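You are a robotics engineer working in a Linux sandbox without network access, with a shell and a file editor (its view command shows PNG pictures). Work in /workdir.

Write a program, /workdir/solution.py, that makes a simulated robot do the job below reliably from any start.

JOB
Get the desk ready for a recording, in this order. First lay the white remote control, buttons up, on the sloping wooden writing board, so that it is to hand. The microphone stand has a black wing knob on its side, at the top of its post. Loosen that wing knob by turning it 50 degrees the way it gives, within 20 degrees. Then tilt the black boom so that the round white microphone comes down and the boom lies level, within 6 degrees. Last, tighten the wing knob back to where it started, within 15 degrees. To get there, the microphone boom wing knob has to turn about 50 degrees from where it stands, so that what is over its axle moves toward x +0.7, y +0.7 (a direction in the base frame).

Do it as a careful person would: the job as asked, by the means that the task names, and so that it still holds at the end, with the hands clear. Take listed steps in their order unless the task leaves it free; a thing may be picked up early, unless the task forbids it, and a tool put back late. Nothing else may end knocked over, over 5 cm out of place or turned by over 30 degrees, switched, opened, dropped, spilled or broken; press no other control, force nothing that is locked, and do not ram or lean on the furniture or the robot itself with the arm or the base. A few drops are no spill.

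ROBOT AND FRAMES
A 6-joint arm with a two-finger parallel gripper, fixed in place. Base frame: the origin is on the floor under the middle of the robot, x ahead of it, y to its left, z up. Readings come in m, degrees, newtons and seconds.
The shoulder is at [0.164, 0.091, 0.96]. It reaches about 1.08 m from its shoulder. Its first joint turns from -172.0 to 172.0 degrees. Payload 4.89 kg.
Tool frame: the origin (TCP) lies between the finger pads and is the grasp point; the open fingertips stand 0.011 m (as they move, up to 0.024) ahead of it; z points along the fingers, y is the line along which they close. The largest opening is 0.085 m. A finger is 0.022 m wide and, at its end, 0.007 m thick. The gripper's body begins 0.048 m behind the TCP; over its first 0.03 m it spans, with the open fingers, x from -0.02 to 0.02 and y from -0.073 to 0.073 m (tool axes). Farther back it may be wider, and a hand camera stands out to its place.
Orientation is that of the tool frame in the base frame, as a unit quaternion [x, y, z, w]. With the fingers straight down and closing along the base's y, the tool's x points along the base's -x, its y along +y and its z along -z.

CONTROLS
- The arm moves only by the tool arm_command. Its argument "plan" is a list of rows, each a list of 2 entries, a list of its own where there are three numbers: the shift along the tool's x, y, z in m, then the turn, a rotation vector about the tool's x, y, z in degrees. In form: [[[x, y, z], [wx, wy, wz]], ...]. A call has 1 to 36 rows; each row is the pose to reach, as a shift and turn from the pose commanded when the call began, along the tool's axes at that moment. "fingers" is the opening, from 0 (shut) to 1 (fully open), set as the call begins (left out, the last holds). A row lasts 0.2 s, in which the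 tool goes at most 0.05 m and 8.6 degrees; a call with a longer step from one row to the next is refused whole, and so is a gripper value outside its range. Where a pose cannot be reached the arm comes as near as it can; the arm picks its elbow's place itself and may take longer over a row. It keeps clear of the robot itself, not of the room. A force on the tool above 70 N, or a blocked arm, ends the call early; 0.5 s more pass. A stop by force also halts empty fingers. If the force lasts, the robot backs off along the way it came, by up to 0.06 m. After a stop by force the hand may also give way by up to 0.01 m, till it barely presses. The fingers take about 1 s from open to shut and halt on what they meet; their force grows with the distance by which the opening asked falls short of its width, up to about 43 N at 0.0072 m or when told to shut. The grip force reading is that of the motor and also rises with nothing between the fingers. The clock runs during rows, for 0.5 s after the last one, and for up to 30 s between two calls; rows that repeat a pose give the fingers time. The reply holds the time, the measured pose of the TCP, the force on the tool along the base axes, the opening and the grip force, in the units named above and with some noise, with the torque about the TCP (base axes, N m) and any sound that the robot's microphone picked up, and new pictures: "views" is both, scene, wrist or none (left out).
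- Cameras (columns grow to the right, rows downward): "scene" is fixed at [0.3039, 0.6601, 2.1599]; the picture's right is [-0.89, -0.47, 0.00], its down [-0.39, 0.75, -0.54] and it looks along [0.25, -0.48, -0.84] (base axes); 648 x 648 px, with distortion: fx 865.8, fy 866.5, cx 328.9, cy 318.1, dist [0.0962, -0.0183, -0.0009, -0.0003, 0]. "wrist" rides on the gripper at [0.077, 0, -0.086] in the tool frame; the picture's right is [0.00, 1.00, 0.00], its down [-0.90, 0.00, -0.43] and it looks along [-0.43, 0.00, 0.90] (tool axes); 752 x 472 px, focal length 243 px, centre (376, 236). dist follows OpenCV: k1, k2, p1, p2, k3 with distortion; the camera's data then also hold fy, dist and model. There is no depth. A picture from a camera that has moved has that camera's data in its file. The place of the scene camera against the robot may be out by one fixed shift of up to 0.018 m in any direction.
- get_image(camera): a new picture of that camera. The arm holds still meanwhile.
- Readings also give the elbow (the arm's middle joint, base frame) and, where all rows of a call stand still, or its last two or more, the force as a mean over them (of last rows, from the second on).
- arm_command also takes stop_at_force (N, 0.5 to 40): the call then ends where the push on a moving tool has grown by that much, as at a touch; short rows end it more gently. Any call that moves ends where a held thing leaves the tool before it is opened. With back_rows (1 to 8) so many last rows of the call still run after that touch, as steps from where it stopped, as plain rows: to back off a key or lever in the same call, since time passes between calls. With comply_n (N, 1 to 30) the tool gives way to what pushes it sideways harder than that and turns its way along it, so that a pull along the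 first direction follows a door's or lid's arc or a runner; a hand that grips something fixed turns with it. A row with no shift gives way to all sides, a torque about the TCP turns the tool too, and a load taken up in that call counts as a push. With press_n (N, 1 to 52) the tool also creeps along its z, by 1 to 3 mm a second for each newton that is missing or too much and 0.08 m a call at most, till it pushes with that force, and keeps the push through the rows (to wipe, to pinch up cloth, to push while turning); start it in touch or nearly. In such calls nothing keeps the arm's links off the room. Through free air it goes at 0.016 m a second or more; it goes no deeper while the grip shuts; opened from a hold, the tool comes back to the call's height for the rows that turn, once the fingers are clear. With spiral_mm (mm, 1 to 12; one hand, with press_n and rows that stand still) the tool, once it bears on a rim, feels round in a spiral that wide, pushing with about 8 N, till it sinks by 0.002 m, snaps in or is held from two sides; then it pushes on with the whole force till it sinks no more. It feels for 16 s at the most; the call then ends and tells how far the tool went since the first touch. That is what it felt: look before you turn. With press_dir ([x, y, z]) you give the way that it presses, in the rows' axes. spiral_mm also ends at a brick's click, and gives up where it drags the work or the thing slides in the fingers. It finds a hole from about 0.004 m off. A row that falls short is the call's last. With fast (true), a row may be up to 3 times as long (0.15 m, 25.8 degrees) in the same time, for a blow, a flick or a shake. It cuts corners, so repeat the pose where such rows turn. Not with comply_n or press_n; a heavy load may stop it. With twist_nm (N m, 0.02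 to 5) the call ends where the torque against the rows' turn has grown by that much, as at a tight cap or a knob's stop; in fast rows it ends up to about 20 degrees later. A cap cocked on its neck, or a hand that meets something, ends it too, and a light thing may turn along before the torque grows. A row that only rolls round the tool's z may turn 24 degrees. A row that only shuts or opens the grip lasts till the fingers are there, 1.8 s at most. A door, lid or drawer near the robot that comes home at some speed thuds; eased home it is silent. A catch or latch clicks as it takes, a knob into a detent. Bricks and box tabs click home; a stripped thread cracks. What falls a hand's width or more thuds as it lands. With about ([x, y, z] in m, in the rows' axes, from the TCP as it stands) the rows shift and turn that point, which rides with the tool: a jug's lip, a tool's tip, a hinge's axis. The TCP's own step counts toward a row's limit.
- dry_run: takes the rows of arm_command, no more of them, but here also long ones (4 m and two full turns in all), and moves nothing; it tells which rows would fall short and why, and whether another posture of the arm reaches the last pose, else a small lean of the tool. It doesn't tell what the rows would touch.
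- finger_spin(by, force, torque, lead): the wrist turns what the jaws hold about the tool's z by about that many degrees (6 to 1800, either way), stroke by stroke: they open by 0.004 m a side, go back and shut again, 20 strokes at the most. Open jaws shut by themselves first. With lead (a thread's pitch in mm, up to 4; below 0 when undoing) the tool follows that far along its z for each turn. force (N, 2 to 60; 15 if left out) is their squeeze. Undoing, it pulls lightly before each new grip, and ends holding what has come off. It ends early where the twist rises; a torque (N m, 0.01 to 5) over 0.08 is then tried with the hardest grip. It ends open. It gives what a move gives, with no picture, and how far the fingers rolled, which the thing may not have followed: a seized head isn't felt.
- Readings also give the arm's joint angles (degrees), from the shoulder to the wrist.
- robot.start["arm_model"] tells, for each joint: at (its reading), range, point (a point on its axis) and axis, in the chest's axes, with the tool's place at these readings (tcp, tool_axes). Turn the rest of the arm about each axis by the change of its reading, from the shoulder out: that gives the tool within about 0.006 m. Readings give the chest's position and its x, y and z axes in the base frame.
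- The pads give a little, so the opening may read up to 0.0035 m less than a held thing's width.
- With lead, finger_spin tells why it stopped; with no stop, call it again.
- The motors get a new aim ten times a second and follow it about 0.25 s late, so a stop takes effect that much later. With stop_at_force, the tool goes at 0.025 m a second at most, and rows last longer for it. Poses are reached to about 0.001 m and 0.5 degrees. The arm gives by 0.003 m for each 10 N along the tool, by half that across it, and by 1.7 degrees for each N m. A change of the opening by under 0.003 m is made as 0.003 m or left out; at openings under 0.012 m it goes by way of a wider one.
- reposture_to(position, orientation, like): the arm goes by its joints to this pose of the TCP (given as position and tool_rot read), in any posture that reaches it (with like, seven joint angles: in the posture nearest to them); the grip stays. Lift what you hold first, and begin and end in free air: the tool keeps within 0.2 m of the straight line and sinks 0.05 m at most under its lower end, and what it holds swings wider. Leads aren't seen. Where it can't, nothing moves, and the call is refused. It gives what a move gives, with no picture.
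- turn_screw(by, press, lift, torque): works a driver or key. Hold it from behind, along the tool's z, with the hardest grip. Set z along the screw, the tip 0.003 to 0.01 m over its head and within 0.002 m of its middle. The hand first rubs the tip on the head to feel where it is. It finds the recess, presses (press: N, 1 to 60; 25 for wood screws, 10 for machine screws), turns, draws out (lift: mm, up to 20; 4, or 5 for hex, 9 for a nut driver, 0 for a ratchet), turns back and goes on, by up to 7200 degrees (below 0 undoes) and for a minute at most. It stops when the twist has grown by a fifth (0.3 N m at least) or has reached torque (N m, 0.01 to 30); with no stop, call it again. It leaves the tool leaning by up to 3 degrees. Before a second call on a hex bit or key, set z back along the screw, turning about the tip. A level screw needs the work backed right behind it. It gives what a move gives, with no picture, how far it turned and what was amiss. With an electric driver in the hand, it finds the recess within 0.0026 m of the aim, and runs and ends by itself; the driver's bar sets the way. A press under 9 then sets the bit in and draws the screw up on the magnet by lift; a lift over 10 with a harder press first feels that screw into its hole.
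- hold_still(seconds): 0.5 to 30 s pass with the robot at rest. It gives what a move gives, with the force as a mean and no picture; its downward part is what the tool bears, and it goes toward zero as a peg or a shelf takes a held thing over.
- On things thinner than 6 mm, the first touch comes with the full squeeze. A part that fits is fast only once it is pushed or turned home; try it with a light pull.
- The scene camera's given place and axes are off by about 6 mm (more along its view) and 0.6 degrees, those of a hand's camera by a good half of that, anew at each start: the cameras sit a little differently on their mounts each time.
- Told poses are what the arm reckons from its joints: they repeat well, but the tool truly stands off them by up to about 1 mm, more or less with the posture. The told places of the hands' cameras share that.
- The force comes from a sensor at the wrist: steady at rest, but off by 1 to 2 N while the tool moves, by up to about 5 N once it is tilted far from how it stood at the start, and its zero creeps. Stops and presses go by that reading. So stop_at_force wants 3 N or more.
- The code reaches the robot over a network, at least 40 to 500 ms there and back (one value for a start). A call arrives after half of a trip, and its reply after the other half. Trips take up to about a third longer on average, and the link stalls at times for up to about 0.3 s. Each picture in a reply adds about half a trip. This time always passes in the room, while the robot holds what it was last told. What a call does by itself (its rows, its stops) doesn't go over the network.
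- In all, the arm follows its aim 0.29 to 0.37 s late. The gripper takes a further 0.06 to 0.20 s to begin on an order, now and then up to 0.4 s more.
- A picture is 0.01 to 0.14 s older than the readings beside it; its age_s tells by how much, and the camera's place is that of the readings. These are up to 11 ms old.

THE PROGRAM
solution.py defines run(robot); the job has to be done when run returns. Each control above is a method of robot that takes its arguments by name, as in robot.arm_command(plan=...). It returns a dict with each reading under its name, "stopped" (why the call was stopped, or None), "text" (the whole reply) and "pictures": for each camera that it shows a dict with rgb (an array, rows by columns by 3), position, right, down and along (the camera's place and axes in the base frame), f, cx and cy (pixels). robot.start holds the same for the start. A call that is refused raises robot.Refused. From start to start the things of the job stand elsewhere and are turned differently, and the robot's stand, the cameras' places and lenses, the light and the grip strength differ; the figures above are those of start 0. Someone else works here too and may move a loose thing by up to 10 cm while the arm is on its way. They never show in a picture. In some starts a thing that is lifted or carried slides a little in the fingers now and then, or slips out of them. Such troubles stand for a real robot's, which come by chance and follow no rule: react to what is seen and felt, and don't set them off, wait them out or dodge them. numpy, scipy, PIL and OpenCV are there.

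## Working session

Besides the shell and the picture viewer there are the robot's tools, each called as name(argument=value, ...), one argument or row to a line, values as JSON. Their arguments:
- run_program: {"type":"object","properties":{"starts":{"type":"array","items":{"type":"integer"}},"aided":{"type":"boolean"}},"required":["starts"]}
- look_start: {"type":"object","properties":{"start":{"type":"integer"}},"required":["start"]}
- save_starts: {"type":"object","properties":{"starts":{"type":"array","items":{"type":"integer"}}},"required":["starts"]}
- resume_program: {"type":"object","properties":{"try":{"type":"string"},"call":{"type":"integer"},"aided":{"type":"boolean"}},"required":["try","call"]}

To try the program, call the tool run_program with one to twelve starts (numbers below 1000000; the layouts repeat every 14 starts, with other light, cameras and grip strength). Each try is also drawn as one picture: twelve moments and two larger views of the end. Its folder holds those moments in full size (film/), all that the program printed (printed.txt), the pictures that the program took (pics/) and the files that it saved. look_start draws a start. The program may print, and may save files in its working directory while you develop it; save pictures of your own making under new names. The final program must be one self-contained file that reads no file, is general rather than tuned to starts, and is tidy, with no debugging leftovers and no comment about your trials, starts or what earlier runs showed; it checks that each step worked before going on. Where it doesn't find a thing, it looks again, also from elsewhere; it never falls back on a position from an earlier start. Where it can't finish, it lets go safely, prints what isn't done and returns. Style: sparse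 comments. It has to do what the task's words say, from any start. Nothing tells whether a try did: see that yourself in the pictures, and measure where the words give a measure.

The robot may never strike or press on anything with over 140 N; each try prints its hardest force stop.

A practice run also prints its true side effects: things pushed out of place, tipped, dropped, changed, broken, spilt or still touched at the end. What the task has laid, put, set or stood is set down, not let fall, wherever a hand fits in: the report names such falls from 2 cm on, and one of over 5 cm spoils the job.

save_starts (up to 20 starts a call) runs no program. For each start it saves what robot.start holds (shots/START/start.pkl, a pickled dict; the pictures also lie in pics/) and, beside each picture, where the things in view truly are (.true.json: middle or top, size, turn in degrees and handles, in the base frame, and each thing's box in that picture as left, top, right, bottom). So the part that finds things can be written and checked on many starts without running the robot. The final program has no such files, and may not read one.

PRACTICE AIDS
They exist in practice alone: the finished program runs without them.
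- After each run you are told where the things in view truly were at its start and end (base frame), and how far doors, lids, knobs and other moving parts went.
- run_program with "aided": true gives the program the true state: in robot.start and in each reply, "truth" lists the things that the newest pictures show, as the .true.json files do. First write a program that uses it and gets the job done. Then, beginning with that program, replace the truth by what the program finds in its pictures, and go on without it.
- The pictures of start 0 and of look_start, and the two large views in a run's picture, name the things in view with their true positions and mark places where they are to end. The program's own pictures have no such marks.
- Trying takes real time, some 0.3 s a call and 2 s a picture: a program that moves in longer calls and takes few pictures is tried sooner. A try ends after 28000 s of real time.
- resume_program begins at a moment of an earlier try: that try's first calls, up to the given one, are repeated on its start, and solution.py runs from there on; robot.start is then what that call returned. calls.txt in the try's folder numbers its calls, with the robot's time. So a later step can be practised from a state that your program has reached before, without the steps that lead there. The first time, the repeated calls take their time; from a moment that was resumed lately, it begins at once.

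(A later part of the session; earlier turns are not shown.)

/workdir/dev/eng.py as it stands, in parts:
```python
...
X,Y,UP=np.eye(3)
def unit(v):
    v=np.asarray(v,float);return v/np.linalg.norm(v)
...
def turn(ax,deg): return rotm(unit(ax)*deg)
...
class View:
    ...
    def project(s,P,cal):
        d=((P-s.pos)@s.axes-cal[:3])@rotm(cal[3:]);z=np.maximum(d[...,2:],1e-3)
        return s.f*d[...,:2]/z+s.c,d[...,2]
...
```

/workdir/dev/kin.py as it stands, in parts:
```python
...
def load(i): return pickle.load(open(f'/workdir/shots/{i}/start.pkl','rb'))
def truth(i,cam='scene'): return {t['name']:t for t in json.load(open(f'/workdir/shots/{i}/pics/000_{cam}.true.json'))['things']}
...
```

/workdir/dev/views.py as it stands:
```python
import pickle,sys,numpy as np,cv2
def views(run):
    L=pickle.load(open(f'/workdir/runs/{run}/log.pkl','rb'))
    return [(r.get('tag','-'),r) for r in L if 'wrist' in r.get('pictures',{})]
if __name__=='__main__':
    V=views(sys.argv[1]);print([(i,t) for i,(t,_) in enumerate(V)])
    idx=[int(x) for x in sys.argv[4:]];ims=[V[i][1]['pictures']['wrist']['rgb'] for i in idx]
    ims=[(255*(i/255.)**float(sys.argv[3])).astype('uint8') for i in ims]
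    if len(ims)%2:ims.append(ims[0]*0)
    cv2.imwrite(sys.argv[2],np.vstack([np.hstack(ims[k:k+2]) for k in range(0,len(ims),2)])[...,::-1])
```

View /workdir/m0.png

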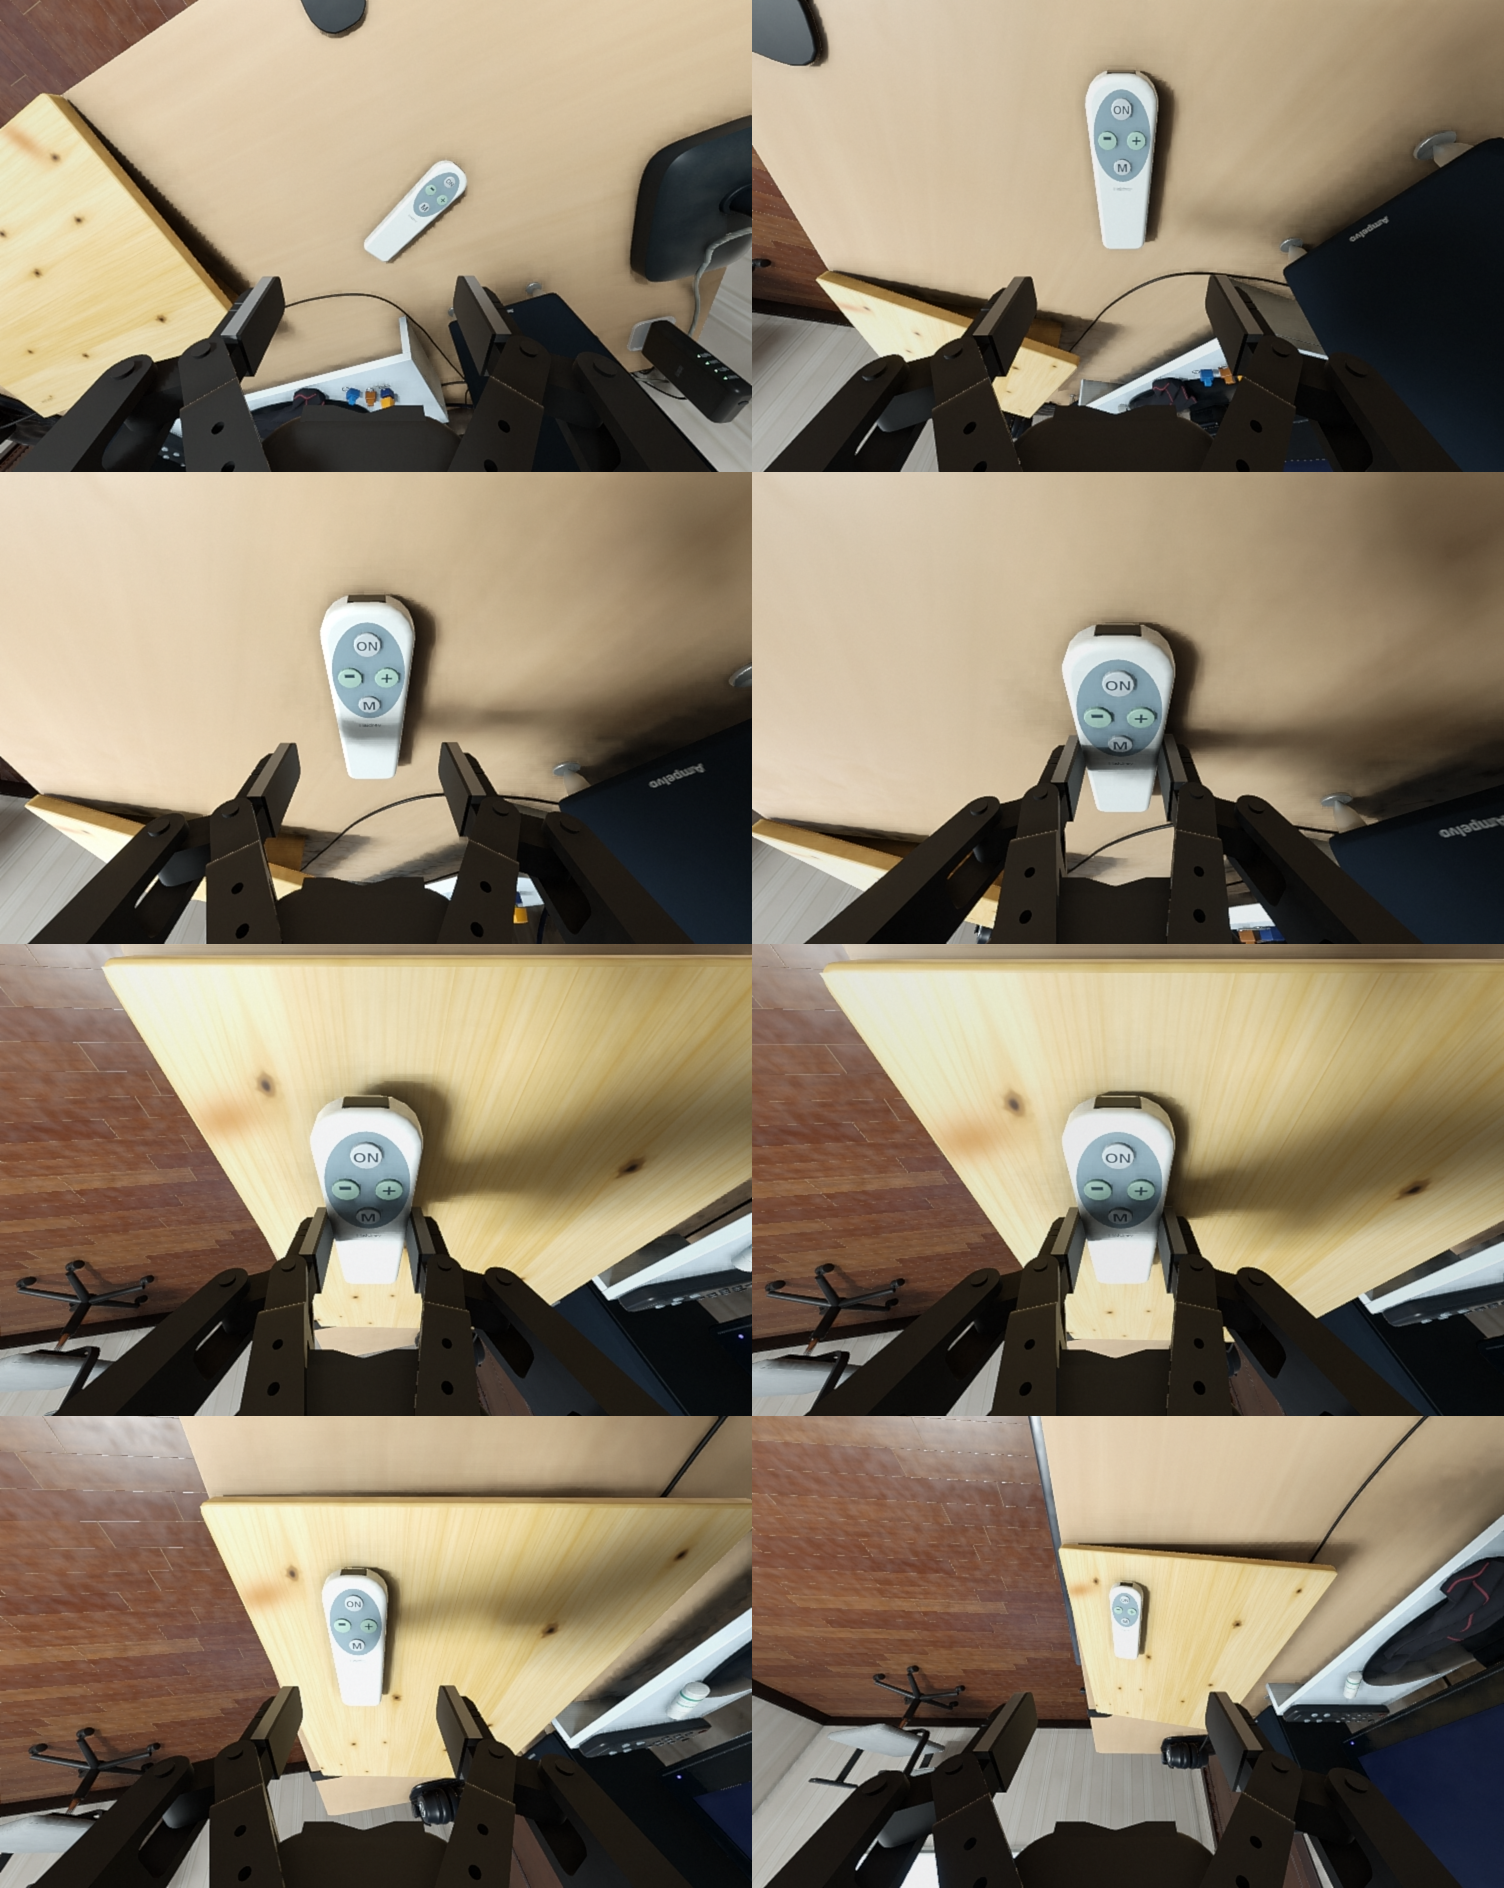

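```bash
cd /workdir/dev; cp dims.json dims_old.json; time python3 t5.py; python3 t7.py | grep -v told | cut -c1-200
```

```text
{'yaw': -4.3, 'pit': 2.2, 'n0': 32.7, 'a0': -1.7, 'tu0': -144.7, 'tr0': 4.4, 'tr1': 11.7, 'tr2': 16.0, 'tr3': 16.0, 'tr4': 14.1, 'tr5': 9.8, 'tu5': -69.9, 'rod': 7.0, 'bu': 0.1, 'bl': 41.9, 'ba': 12.8, 'bn': 12.9, 'br': 3.7, 'bdn': -0.1, 'c0': 60.5, 'c1': 73.4, 'cr': 13.0, 'disc': 15.9, 'dw': 12.1, 'post': 9.7, 'kl': 15.5, 'kw': 5.7, 'kh': 7.5, 'kr': 4.1, 'ka': 30.3, 'gr0': 16.4, 'gr1': 19.0, 'gr2': 10.9, 'gz0': -65.4, 'gz1': -132.2, 'gz2': -159.9, 'lp': 11.9, 'basex': 25.4, 'basel': 90.0, 'basew': 59.2, 'basez': -249.9, 'baser': 28.4, 'fx': 10.7, 'ft': 8.8, 'fz': 10.9, 'fr': 4.9, 'tu1': -142.4, 'tu2': -134.4, 'baseh': -244.0}
[[ 0.6  -0.59 -2.   -0.03 -0.06 -0.3   0.42 -0.13  0.03]
 [ 3.44  1.85 -0.92  0.16  0.24 -0.14  0.79 -0.25  0.1 ]
 [ 2.6  -2.28 -2.8  -0.29 -0.03 -0.13  0.47  0.21  0.22]
 [ 2.95  0.26 -0.1  -0.33  0.36  0.2   0.18  0.15  0.04]
 [-1.84 -0.65 -1.88  0.2   0.41 -0.5   0.44 -0.2   0.91]]
  fingers [ 0.73 -0.69 -1.77 -0.1  -0.13 -0.32] [0.48 0.49 0.21 0.26 0.19 0.1 ] inl 0.59
   stand [ 0.84 -0.48 -2.13 -0.06 -0.11 -0.31  0.37 -0.05  0.23  0.03] [0.25 0.56 0.21 0.09 0.06 0.05 0.07 0.22 0.37 0.06] [0.9  0.43 0.6  0.71 0.79]
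   both [ 0.75 -0.53 -1.9  -0.02 -0.12 -0.29  0.39 -0.19  0.02  0.01] [0.13 0.11 0.09 0.05 0.05 0.03 0.07 0.11 0.12 0.05] [0.9  0.45 0.6  0.7  0.67]
  fingers [ 3.74  1.61 -0.41  0.01  0.1  -0.09] [0.49 0.5  0.21 0.26 0.2  0.1 ] inl 0.53
   stand [ 3.66  1.99 -1.19  0.15  0.22 -0.18  0.75 -0.16  0.29  0.05] [0.25 0.55 0.21 0.09 0.06 0.05 0.07 0.21 0.36 0.06] [0.89 0.54 0.56 0.71 0.8 ]
   both [ 3.5   2.1  -0.75  0.26  0.2  -0.12  0.8  -0.34  0.02 -0.  ] [0.13 0.11 0.1  0.05 0.05 0.03 0.07 0.11 0.12 0.05] [0.86 0.55 0.55 0.69 0.55]
  fingers [ 2.5  -1.92 -2.73 -0.16 -0.01 -0.12] [0.49 0.51 0.22 0.26 0.19 0.1 ] inl 0.56
   stand [ 2.84 -2.27 -2.69 -0.28 -0.08 -0.14  0.45  0.3   0.19 -0.02] [0.26 0.64 0.23 0.1  0.06 0.05 0.07 0.23 0.41 0.07] [0.88 0.54 0.49 0.69 0.75]
   both [ 2.67 -2.06 -2.69 -0.23 -0.07 -0.1   0.45  0.17  0.25 -0.06] [0.13 0.12 0.09 0.05 0.05 0.03 0.07 0.12 0.13 0.05] [0.88 0.54 0.49 0.7  0.64]
  fingers [ 3.32  0.56 -0.01 -0.13  0.23  0.28] [0.48 0.49 0.21 0.26 0.19 0.1 ] inl 0.55
   stand [ 3.31  1.08  0.01 -0.21  0.28  0.2   0.13  0.35  0.36  0.11] [0.24 0.55 0.21 0.09 0.06 0.05 0.07 0.21 0.37 0.06] [0.89 0.5  0.59 0.75 0.81]
   both [ 3.12  0.23  0.13 -0.31  0.29  0.21  0.12  0.16 -0.14  0.08] [0.12 0.11 0.09 0.04 0.05 0.03 0.07 0.11 0.12 0.05] [0.88 0.47 0.58 0.75 0.71]
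  fingers [-0.67 -1.09 -1.53 -0.02 -0.03 -0.32] [0.49 0.5  0.22 0.26 0.19 0.1 ] inl 0.56
   stand [-1.81 -0.27 -2.1   0.22  0.32 -0.47  0.46 -0.48  1.39 -0.04] [0.25 0.59 0.22 0.09 0.06 0.05 0.07 0.22 0.39 0.07] [0.91 0.6  0.53 0.7  0.77]
   both [-1.53 -0.64 -1.77  0.2   0.29 -0.5   0.44 -0.3   1.04 -0.03] [0.13 0.12 0.09 0.05 0.05 0.03 0.07 0.11 0.13 0.05] [0.9  0.58 0.54 0.68 0.69]
real	0m9.557s
user	0m10.586s
sys	0m0.303s
```

View /workdir/m0.png

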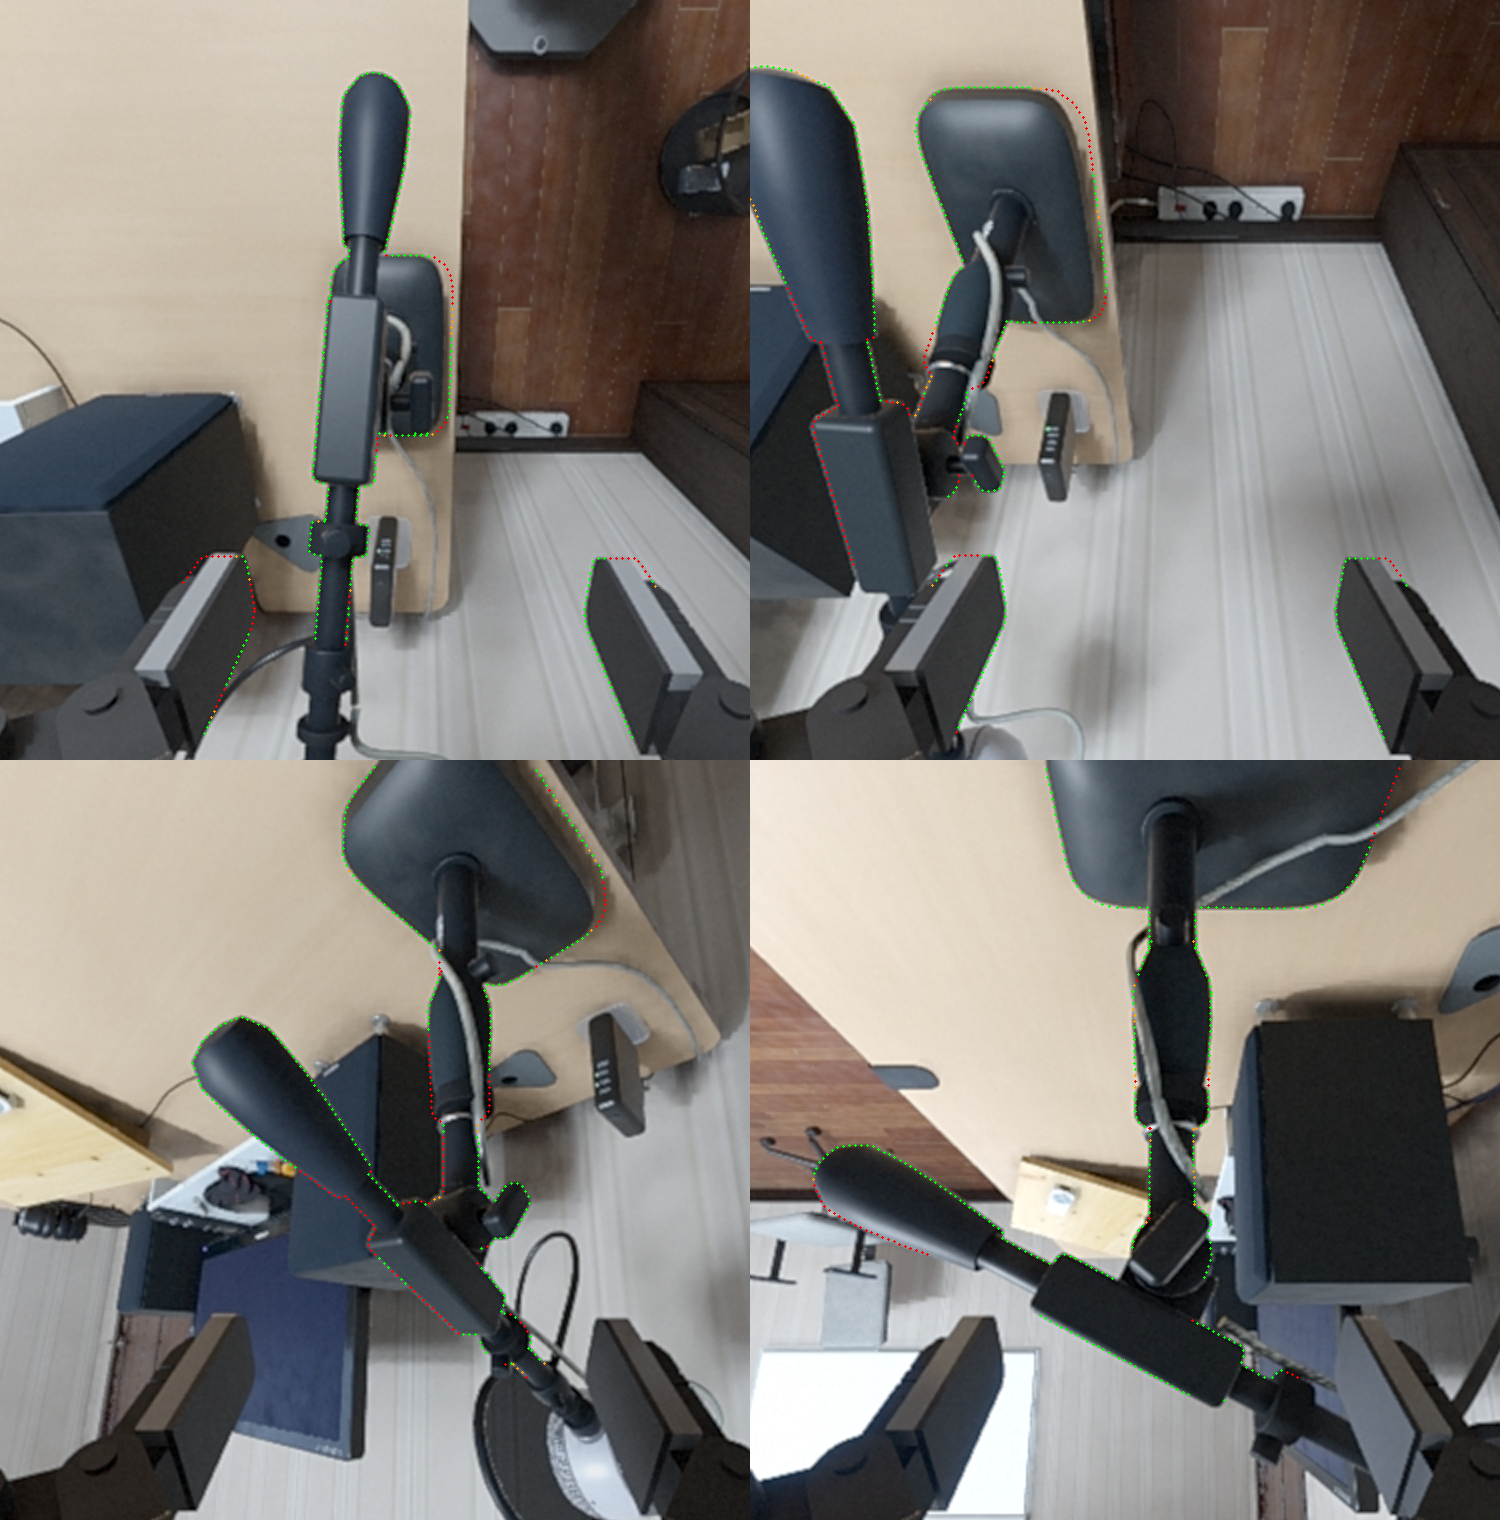

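```bash
cd /workdir/dev; cat > t9.py <<'E'
from model import *
from views import views
import kin,json
np.set_printoptions(precision=3,suppress=True,linewidth=170)
CAL={'005_start3':[.6,-.59,-2,-.03,-.06,-.3],'005_start7':[3.44,1.85,-.92,.16,.24,-.14],'005_start20':[2.6,-2.28,-2.8,-.29,-.03,-.13],'005_start27':[2.95,.26,-.1,-.33,.36,.2],'005_start32':[-1.84,-.65,-1.88,.2,.41,-.5]}
CAL={k:np.array(v)*([1e-3]*3+[1]*3) for k,v in CAL.items()}
if __name__=='__main__':
  for i in range(14):
    T=kin.truth(i);T.update(kin.truth(i,'wrist'))
    B=T.get('wooden writing slope');r=T.get('white remote control')
    if not B or not r:print(i,'-');continue
    Q=turn(UP,B['yaw']);c=np.array(B['centre']);d=Q.T@(np.array(r['centre'])-c)
    print(i,c,B['yaw'],B['size'],'remote in board',d[:2],'base',(Q.T@([.06,0,0]-c))[:2],'r',round(np.hypot(c[0]-.06,c[1]),3))
  print(r)
  ims=[]
  for run in ['005_start3','005_start27','005_start32']:
   for tag in('H1','H2','H3'):
    q=dict(views(run))[tag];v=View(q);r=[t for t in q['truth'] if 'remote' in t['name']][0]
    Q=turn(UP,r['yaw']-90);s,t=np.mgrid[-80:80:.25,-30:30:.25]
    P=np.stack([s,t,0*s+6.5],-1)/1e3@Q.T+r['centre']
    im=cv2.remap(v.rgb,v.project(P,CAL[run])[0].astype(np.float32),None,cv2.INTER_CUBIC).clip(0,255).astype(np.uint8)
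    im[::40,::4]=(255,0,0);im[::4,::40]=(255,0,0);ims.append(im)
  cv2.imwrite('/workdir/m0.png',np.hstack(ims[:7])[...,::-1])
E
python3 t9.py
```

```text
0 [ 1.016 -0.336  0.742] -55.0 [0.429, 0.297, 0.067] remote in board [-0.357 -0.013] base [-0.824 -0.59 ] r 1.013
1 [ 0.982 -0.277  0.741] -41.0 [0.429, 0.297, 0.067] remote in board [-0.331  0.105] base [-0.878 -0.396] r 0.963
2 [ 0.963 -0.378  0.741] -50.0 [0.429, 0.297, 0.067] remote in board [-0.4    0.032] base [-0.87  -0.449] r 0.979
3 [ 1.038 -0.403  0.742] -65.0 [0.429, 0.297, 0.067] remote in board [-0.466 -0.084] base [-0.779 -0.716] r 1.058
4 [ 1.    -0.22   0.742] -50.0 [0.429, 0.297, 0.067] remote in board [-0.362 -0.003] base [-0.773 -0.579] r 0.965
5 [ 0.956 -0.323  0.741] -35.0 [0.429, 0.297, 0.067] remote in board [-0.382  0.151] base [-0.919 -0.249] r 0.952
6 [ 0.941 -0.23   0.741] -51.0 [0.429, 0.297, 0.067] remote in board [-0.332  0.043] base [-0.733 -0.54 ] r 0.911
7 [ 0.909 -0.353  0.741] -38.0 [0.429, 0.297, 0.067] remote in board [-0.376  0.134] base [-0.886 -0.245] r 0.919
8 [ 1.011 -0.366  0.741] -46.0 [0.429, 0.297, 0.067] remote in board [-0.423  0.066] base [-0.924 -0.43 ] r 1.019
9 [ 0.966 -0.326  0.741] -51.0 [0.429, 0.297, 0.067] remote in board [-0.367  0.039] base [-0.824 -0.499] r 0.963
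10 [ 1.075 -0.366  0.741] -45.0 [0.429, 0.297, 0.067] remote in board [-0.467  0.079] base [-0.977 -0.459] r 1.079
11 [ 1.03  -0.351  0.742] -37.0 [0.429, 0.297, 0.067] remote in board [-0.363  0.102] base [-0.986 -0.303] r 1.032
12 [ 1.009 -0.352  0.742] -53.0 [0.429, 0.297, 0.067] remote in board [-0.415  0.007] base [-0.852 -0.546] r 1.012
13 [ 0.996 -0.43   0.741] -42.0 [0.429, 0.297, 0.067] remote in board [-0.451  0.104] base [-0.983 -0.307] r 1.03
{'name': 'white remote control', 'centre': [0.73, -0.051, 0.715], 'size': [0.042, 0.138, 0.016], 'yaw': 72.0, 'tilt': 0, 'foot_top_z': [0.707, 0.723], 'box': [232, 273, 250, 312]}
```

View /workdir/m0.png

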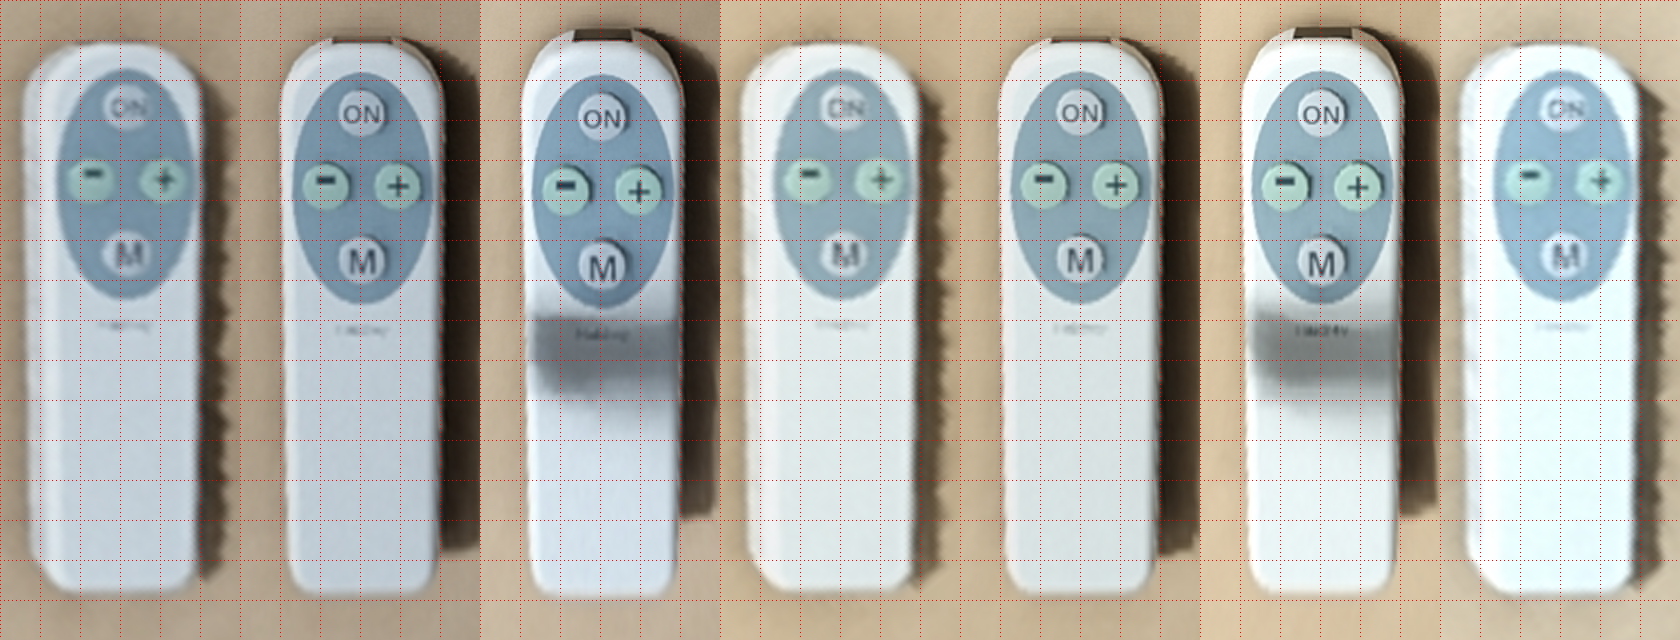

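```bash
cd /workdir/dev; cat > t10.py <<'E'
from model import *
import pickle,kin
np.set_printoptions(precision=1,suppress=True,linewidth=170)
for i in range(20):
    s=kin.load(i);c=s['pictures']['wrist'];R=Rot.from_quat(s['tool_rot']).as_matrix()
    print((R.T@(np.array(c['position'])-s['position'])*1e3),(R.T@c['along']*100).round(0),c['f'],c['rgb'].shape[:2],'dist' in c,end=' | ' if i%2==0 else '\n')
a=unit([-1,1,0]);b=unit([1,1,0])
for r in ['005_start3','005_start7','005_start20','005_start27']:
    L=pickle.load(open(f'/workdir/runs/{r}/log.pkl','rb'));k=[i for i,q in enumerate(L) if q.get('tag')=='G'][0]
    print(r)
    for q in L[k+1:k+10]:
        T={t['name']:t for t in q['truth']};B=T['microphone boom'];d=np.array(q['position'])-B['pivot'];R=Rot.from_quat(q['tool_rot']).as_matrix()
        F=np.array(q['wrist_force']);rad=unit(d-a*(d@a));tan=np.cross(a,rad)
        print('  true',B['now'],'pos ang %.1f rad %.1f a %.1f tool ang %.1f'%(np.degrees(np.arctan2(d[2],d@b)),np.hypot(d[2],d@b)*1e3,d@a*1e3,np.degrees(np.arctan2(R[:,2]@b,-R[2,2]))),'F rad,a,tan',np.array([F@rad,F@a,F@tan]),'Ta %.2f'%(np.array(q['wrist_torque'])@a),q['grip_width'],q['grasp_force'],B['pivot'])
E
python3 t10.py
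```

```text
[ 78.8  -0.9 -86.2] [-43.  -0.  90.] 243.3 (472, 752) False | [ 77.9  -1.7 -86.2] [-43.   0.  90.] 243.3 (472, 752) False
[ 75.9   2.2 -86.1] [-43.  -0.  90.] 243.3 (472, 752) False | [ 74.5   0.4 -86.4] [-43.   0.  90.] 243.3 (472, 752) False
[ 77.1  -2.6 -86.4] [-43.   0.  90.] 243.3 (472, 752) False | [ 77.4  -1.3 -86.4] [-43.  -0.  90.] 243.3 (472, 752) False
[ 77.6  -2.1 -86.6] [-43.  -0.  90.] 243.3 (472, 752) False | [ 75.2   1.8 -86.6] [-43.  -0.  90.] 243.3 (472, 752) False
[ 78.3   1.1 -86.3] [-43.  -0.  90.] 243.3 (472, 752) False | [ 77.6   1.6 -86.6] [-43.  -0.  90.] 243.3 (472, 752) False
[ 77.8  -1.6 -86.3] [-43.   0.  90.] 243.3 (472, 752) False | [ 78.6  -1.3 -86.3] [-43.   0.  90.] 243.3 (472, 752) False
[ 78.7  -0.3 -86.4] [-43.  -0.  90.] 243.3 (472, 752) False | [ 78.7   0.2 -86.4] [-43.  -0.  90.] 243.3 (472, 752) False
[ 76.4  -2.1 -86.4] [-43.  -0.  90.] 243.3 (472, 752) False | [ 78.9   1.1 -86.3] [-43.   0.  90.] 243.3 (472, 752) False
[ 75.   -0.9 -86.1] [-43.   0.  90.] 243.3 (472, 752) False | [ 76.5  -2.4 -86.2] [-43.   0.  90.] 243.3 (472, 752) False
[ 79.   -0.2 -86.3] [-43.  -0.  90.] 243.3 (472, 752) False | [ 75.    0.6 -86.4] [-43.   0.  90.] 243.3 (472, 752) False
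005_start3
  true 24.9 pos ang 51.4 rad 102.6 a -6.3 tool ang 24.9 F rad,a,tan [ 0.1 -0.9  0.3] Ta 0.01 0.0424 0.0 [0.62, 0.265, 0.979]
  true 24.9 pos ang 51.4 rad 102.9 a -7.6 tool ang 24.9 F rad,a,tan [ 0.3 -4.1  1.5] Ta -0.08 0.0148 28.3 [0.62, 0.265, 0.979]
  true 23.6 pos ang 49.6 rad 103.7 a -7.6 tool ang 20.3 F rad,a,tan [  2.7  -2.8 -10.4] Ta -0.26 0.0148 29.3 [0.621, 0.267, 0.98]
  true 18.2 pos ang 44.1 rad 103.7 a -7.4 tool ang 14.3 F rad,a,tan [  1.8  -2.9 -12.9] Ta -0.07 0.0148 29.2 [0.621, 0.267, 0.98]
  true 12.6 pos ang 38.4 rad 103.8 a -7.3 tool ang 8.5 F rad,a,tan [  0.9  -3.  -12.8] Ta 0.24 0.0148 29.3 [0.62, 0.266, 0.98]
  true 7.0 pos ang 32.9 rad 103.5 a -7.4 tool ang 2.9 F rad,a,tan [ -0.3  -3.  -13.1] Ta 0.16 0.0148 28.6 [0.62, 0.266, 0.98]
  true 1.4 pos ang 27.8 rad 103.8 a -6.6 tool ang -2.6 F rad,a,tan [ -1.5  -1.6 -13.6] Ta 0.29 0.0148 28.9 [0.62, 0.265, 0.979]
  true -0.0 pos ang 26.2 rad 104.3 a -7.3 tool ang -4.0 F rad,a,tan [ -1.2  -0.2 -16. ] Ta 0.11 0.0148 28.8 [0.619, 0.265, 0.979]
  true -0.0 pos ang 26.3 rad 104.0 a -7.3 tool ang -3.9 F rad,a,tan [-0.2 -0.6  0.4] Ta 0.01 0.0404 0.1 [0.619, 0.265, 0.979]
005_start7
  true 25.0 pos ang 51.5 rad 101.9 a -5.4 tool ang 24.9 F rad,a,tan [-1.  -1.3 -0.2] Ta -0.16 0.042 0.2 [0.549, 0.265, 0.979]
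  true 24.9 pos ang 51.7 rad 102.2 a -6.9 tool ang 24.9 F rad,a,tan [ 0.3 -6.   0.4] Ta -0.27 0.0147 34.4 [0.549, 0.265, 0.979]
  true 23.1 pos ang 49.2 rad 102.5 a -7.2 tool ang 20.2 F rad,a,tan [  2.6  -3.6 -11.7] Ta -0.46 0.0147 34.8 [0.55, 0.267, 0.98]
  true 17.5 pos ang 43.6 rad 102.5 a -7.8 tool ang 14.2 F rad,a,tan [  1.4  -3.5 -12.5] Ta -0.29 0.0147 34.8 [0.549, 0.267, 0.98]
  true 11.9 pos ang 38.1 rad 102.0 a -7.6 tool ang 8.4 F rad,a,tan [ -0.3  -1.8 -13.9] Ta -0.35 0.0147 34.7 [0.549, 0.267, 0.98]
  true 6.5 pos ang 32.7 rad 102.4 a -6.7 tool ang 2.7 F rad,a,tan [ -0.7  -0.7 -13.5] Ta -0.01 0.0147 34.8 [0.549, 0.266, 0.98]
  true 0.9 pos ang 27.6 rad 102.7 a -7.1 tool ang -2.9 F rad,a,tan [ -2.4  -2.4 -14.7] Ta -0.01 0.0147 34.6 [0.548, 0.266, 0.979]
  true -0.0 pos ang 26.1 rad 102.8 a -7.3 tool ang -3.8 F rad,a,tan [ -1.1  -1.1 -17.5] Ta -0.15 0.0147 35.0 [0.548, 0.266, 0.98]
  true -0.0 pos ang 26.7 rad 102.7 a -7.3 tool ang -3.8 F rad,a,tan [-0.8  0.2 -0.8] Ta -0.15 0.0399 0.0 [0.548, 0.266, 0.979]
005_start20
  true 24.9 pos ang 51.6 rad 102.9 a -5.8 tool ang 25.0 F rad,a,tan [ 0.3  0.1 -1.1] Ta -0.04 0.0423 0.1 [0.62, 0.335, 0.979]
  true 24.9 pos ang 51.6 rad 103.1 a -7.1 tool ang 24.9 F rad,a,tan [-0.  -4.1 -0.3] Ta -0.13 0.0147 33.6 [0.62, 0.335, 0.979]
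  true 23.3 pos ang 49.4 rad 103.2 a -7.4 tool ang 20.4 F rad,a,tan [  2.5  -2.2 -11.2] Ta -0.45 0.0143 34.3 [0.621, 0.337, 0.98]
  true 17.9 pos ang 44.3 rad 103.3 a -7.2 tool ang 14.5 F rad,a,tan [  1.9  -2.4 -12.7] Ta -0.25 0.0147 33.6 [0.621, 0.337, 0.98]
  true 12.4 pos ang 38.8 rad 103.0 a -7.8 tool ang 8.8 F rad,a,tan [  0.5  -2.4 -14. ] Ta -0.13 0.0147 33.6 [0.62, 0.337, 0.98]
  true 6.9 pos ang 33.3 rad 102.6 a -7.9 tool ang 3.1 F rad,a,tan [  0.7  -1.5 -15.3] Ta 0.15 0.0147 33.9 [0.62, 0.337, 0.98]
  true 1.0 pos ang 27.8 rad 103.5 a -7.8 tool ang -2.8 F rad,a,tan [ -0.3  -1.  -16.3] Ta 0.33 0.0147 33.8 [0.619, 0.336, 0.979]
  true -0.0 pos ang 26.5 rad 102.6 a -7.7 tool ang -3.9 F rad,a,tan [  0.   -0.6 -16.2] Ta 0.08 0.0147 33.6 [0.62, 0.337, 0.98]
  true -0.0 pos ang 26.8 rad 103.4 a -7.8 tool ang -3.9 F rad,a,tan [ 0.9  0.3 -0.3] Ta 0.08 0.0399 0.0 [0.619, 0.336, 0.979]
005_start27
  true 25.0 pos ang 51.4 rad 102.6 a -4.8 tool ang 24.9 F rad,a,tan [ 0.  -0.3 -0.8] Ta -0.05 0.0428 0.1 [0.585, 0.229, 0.979]
  true 24.9 pos ang 51.4 rad 102.7 a -6.2 tool ang 24.9 F rad,a,tan [-1.6 -3.5 -2.9] Ta -0.14 0.0148 37.2 [0.585, 0.229, 0.979]
  true 23.2 pos ang 49.1 rad 103.0 a -7.3 tool ang 20.0 F rad,a,tan [  3.2  -1.2 -12.6] Ta -0.28 0.0143 37.7 [0.586, 0.232, 0.98]
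  true 18.0 pos ang 43.9 rad 102.9 a -8.1 tool ang 14.6 F rad,a,tan [  1.9   0.7 -14.4] Ta -0.24 0.0148 37.8 [0.585, 0.232, 0.98]
  true 12.1 pos ang 38.0 rad 102.7 a -7.1 tool ang 8.4 F rad,a,tan [  0.5  -0.1 -14.6] Ta -0.10 0.0148 38.0 [0.585, 0.231, 0.98]
  true 6.4 pos ang 32.2 rad 102.9 a -7.7 tool ang 2.7 F rad,a,tan [ -0.5  -0.  -14.8] Ta 0.08 0.0148 38.1 [0.584, 0.231, 0.98]
  true 0.9 pos ang 27.4 rad 103.0 a -7.6 tool ang -2.9 F rad,a,tan [ -1.9   0.1 -15.6] Ta 0.04 0.0148 37.7 [0.584, 0.231, 0.979]
  true -0.0 pos ang 25.8 rad 103.1 a -7.6 tool ang -3.9 F rad,a,tan [ -0.5   0.2 -18.4] Ta -0.04 0.0148 37.7 [0.584, 0.231, 0.98]
  true -0.0 pos ang 26.3 rad 103.2 a -6.7 tool ang -3.7 F rad,a,tan [-0.  -0.6 -0.9] Ta -0.06 0.04 0.1 [0.584, 0.23, 0.979]
```

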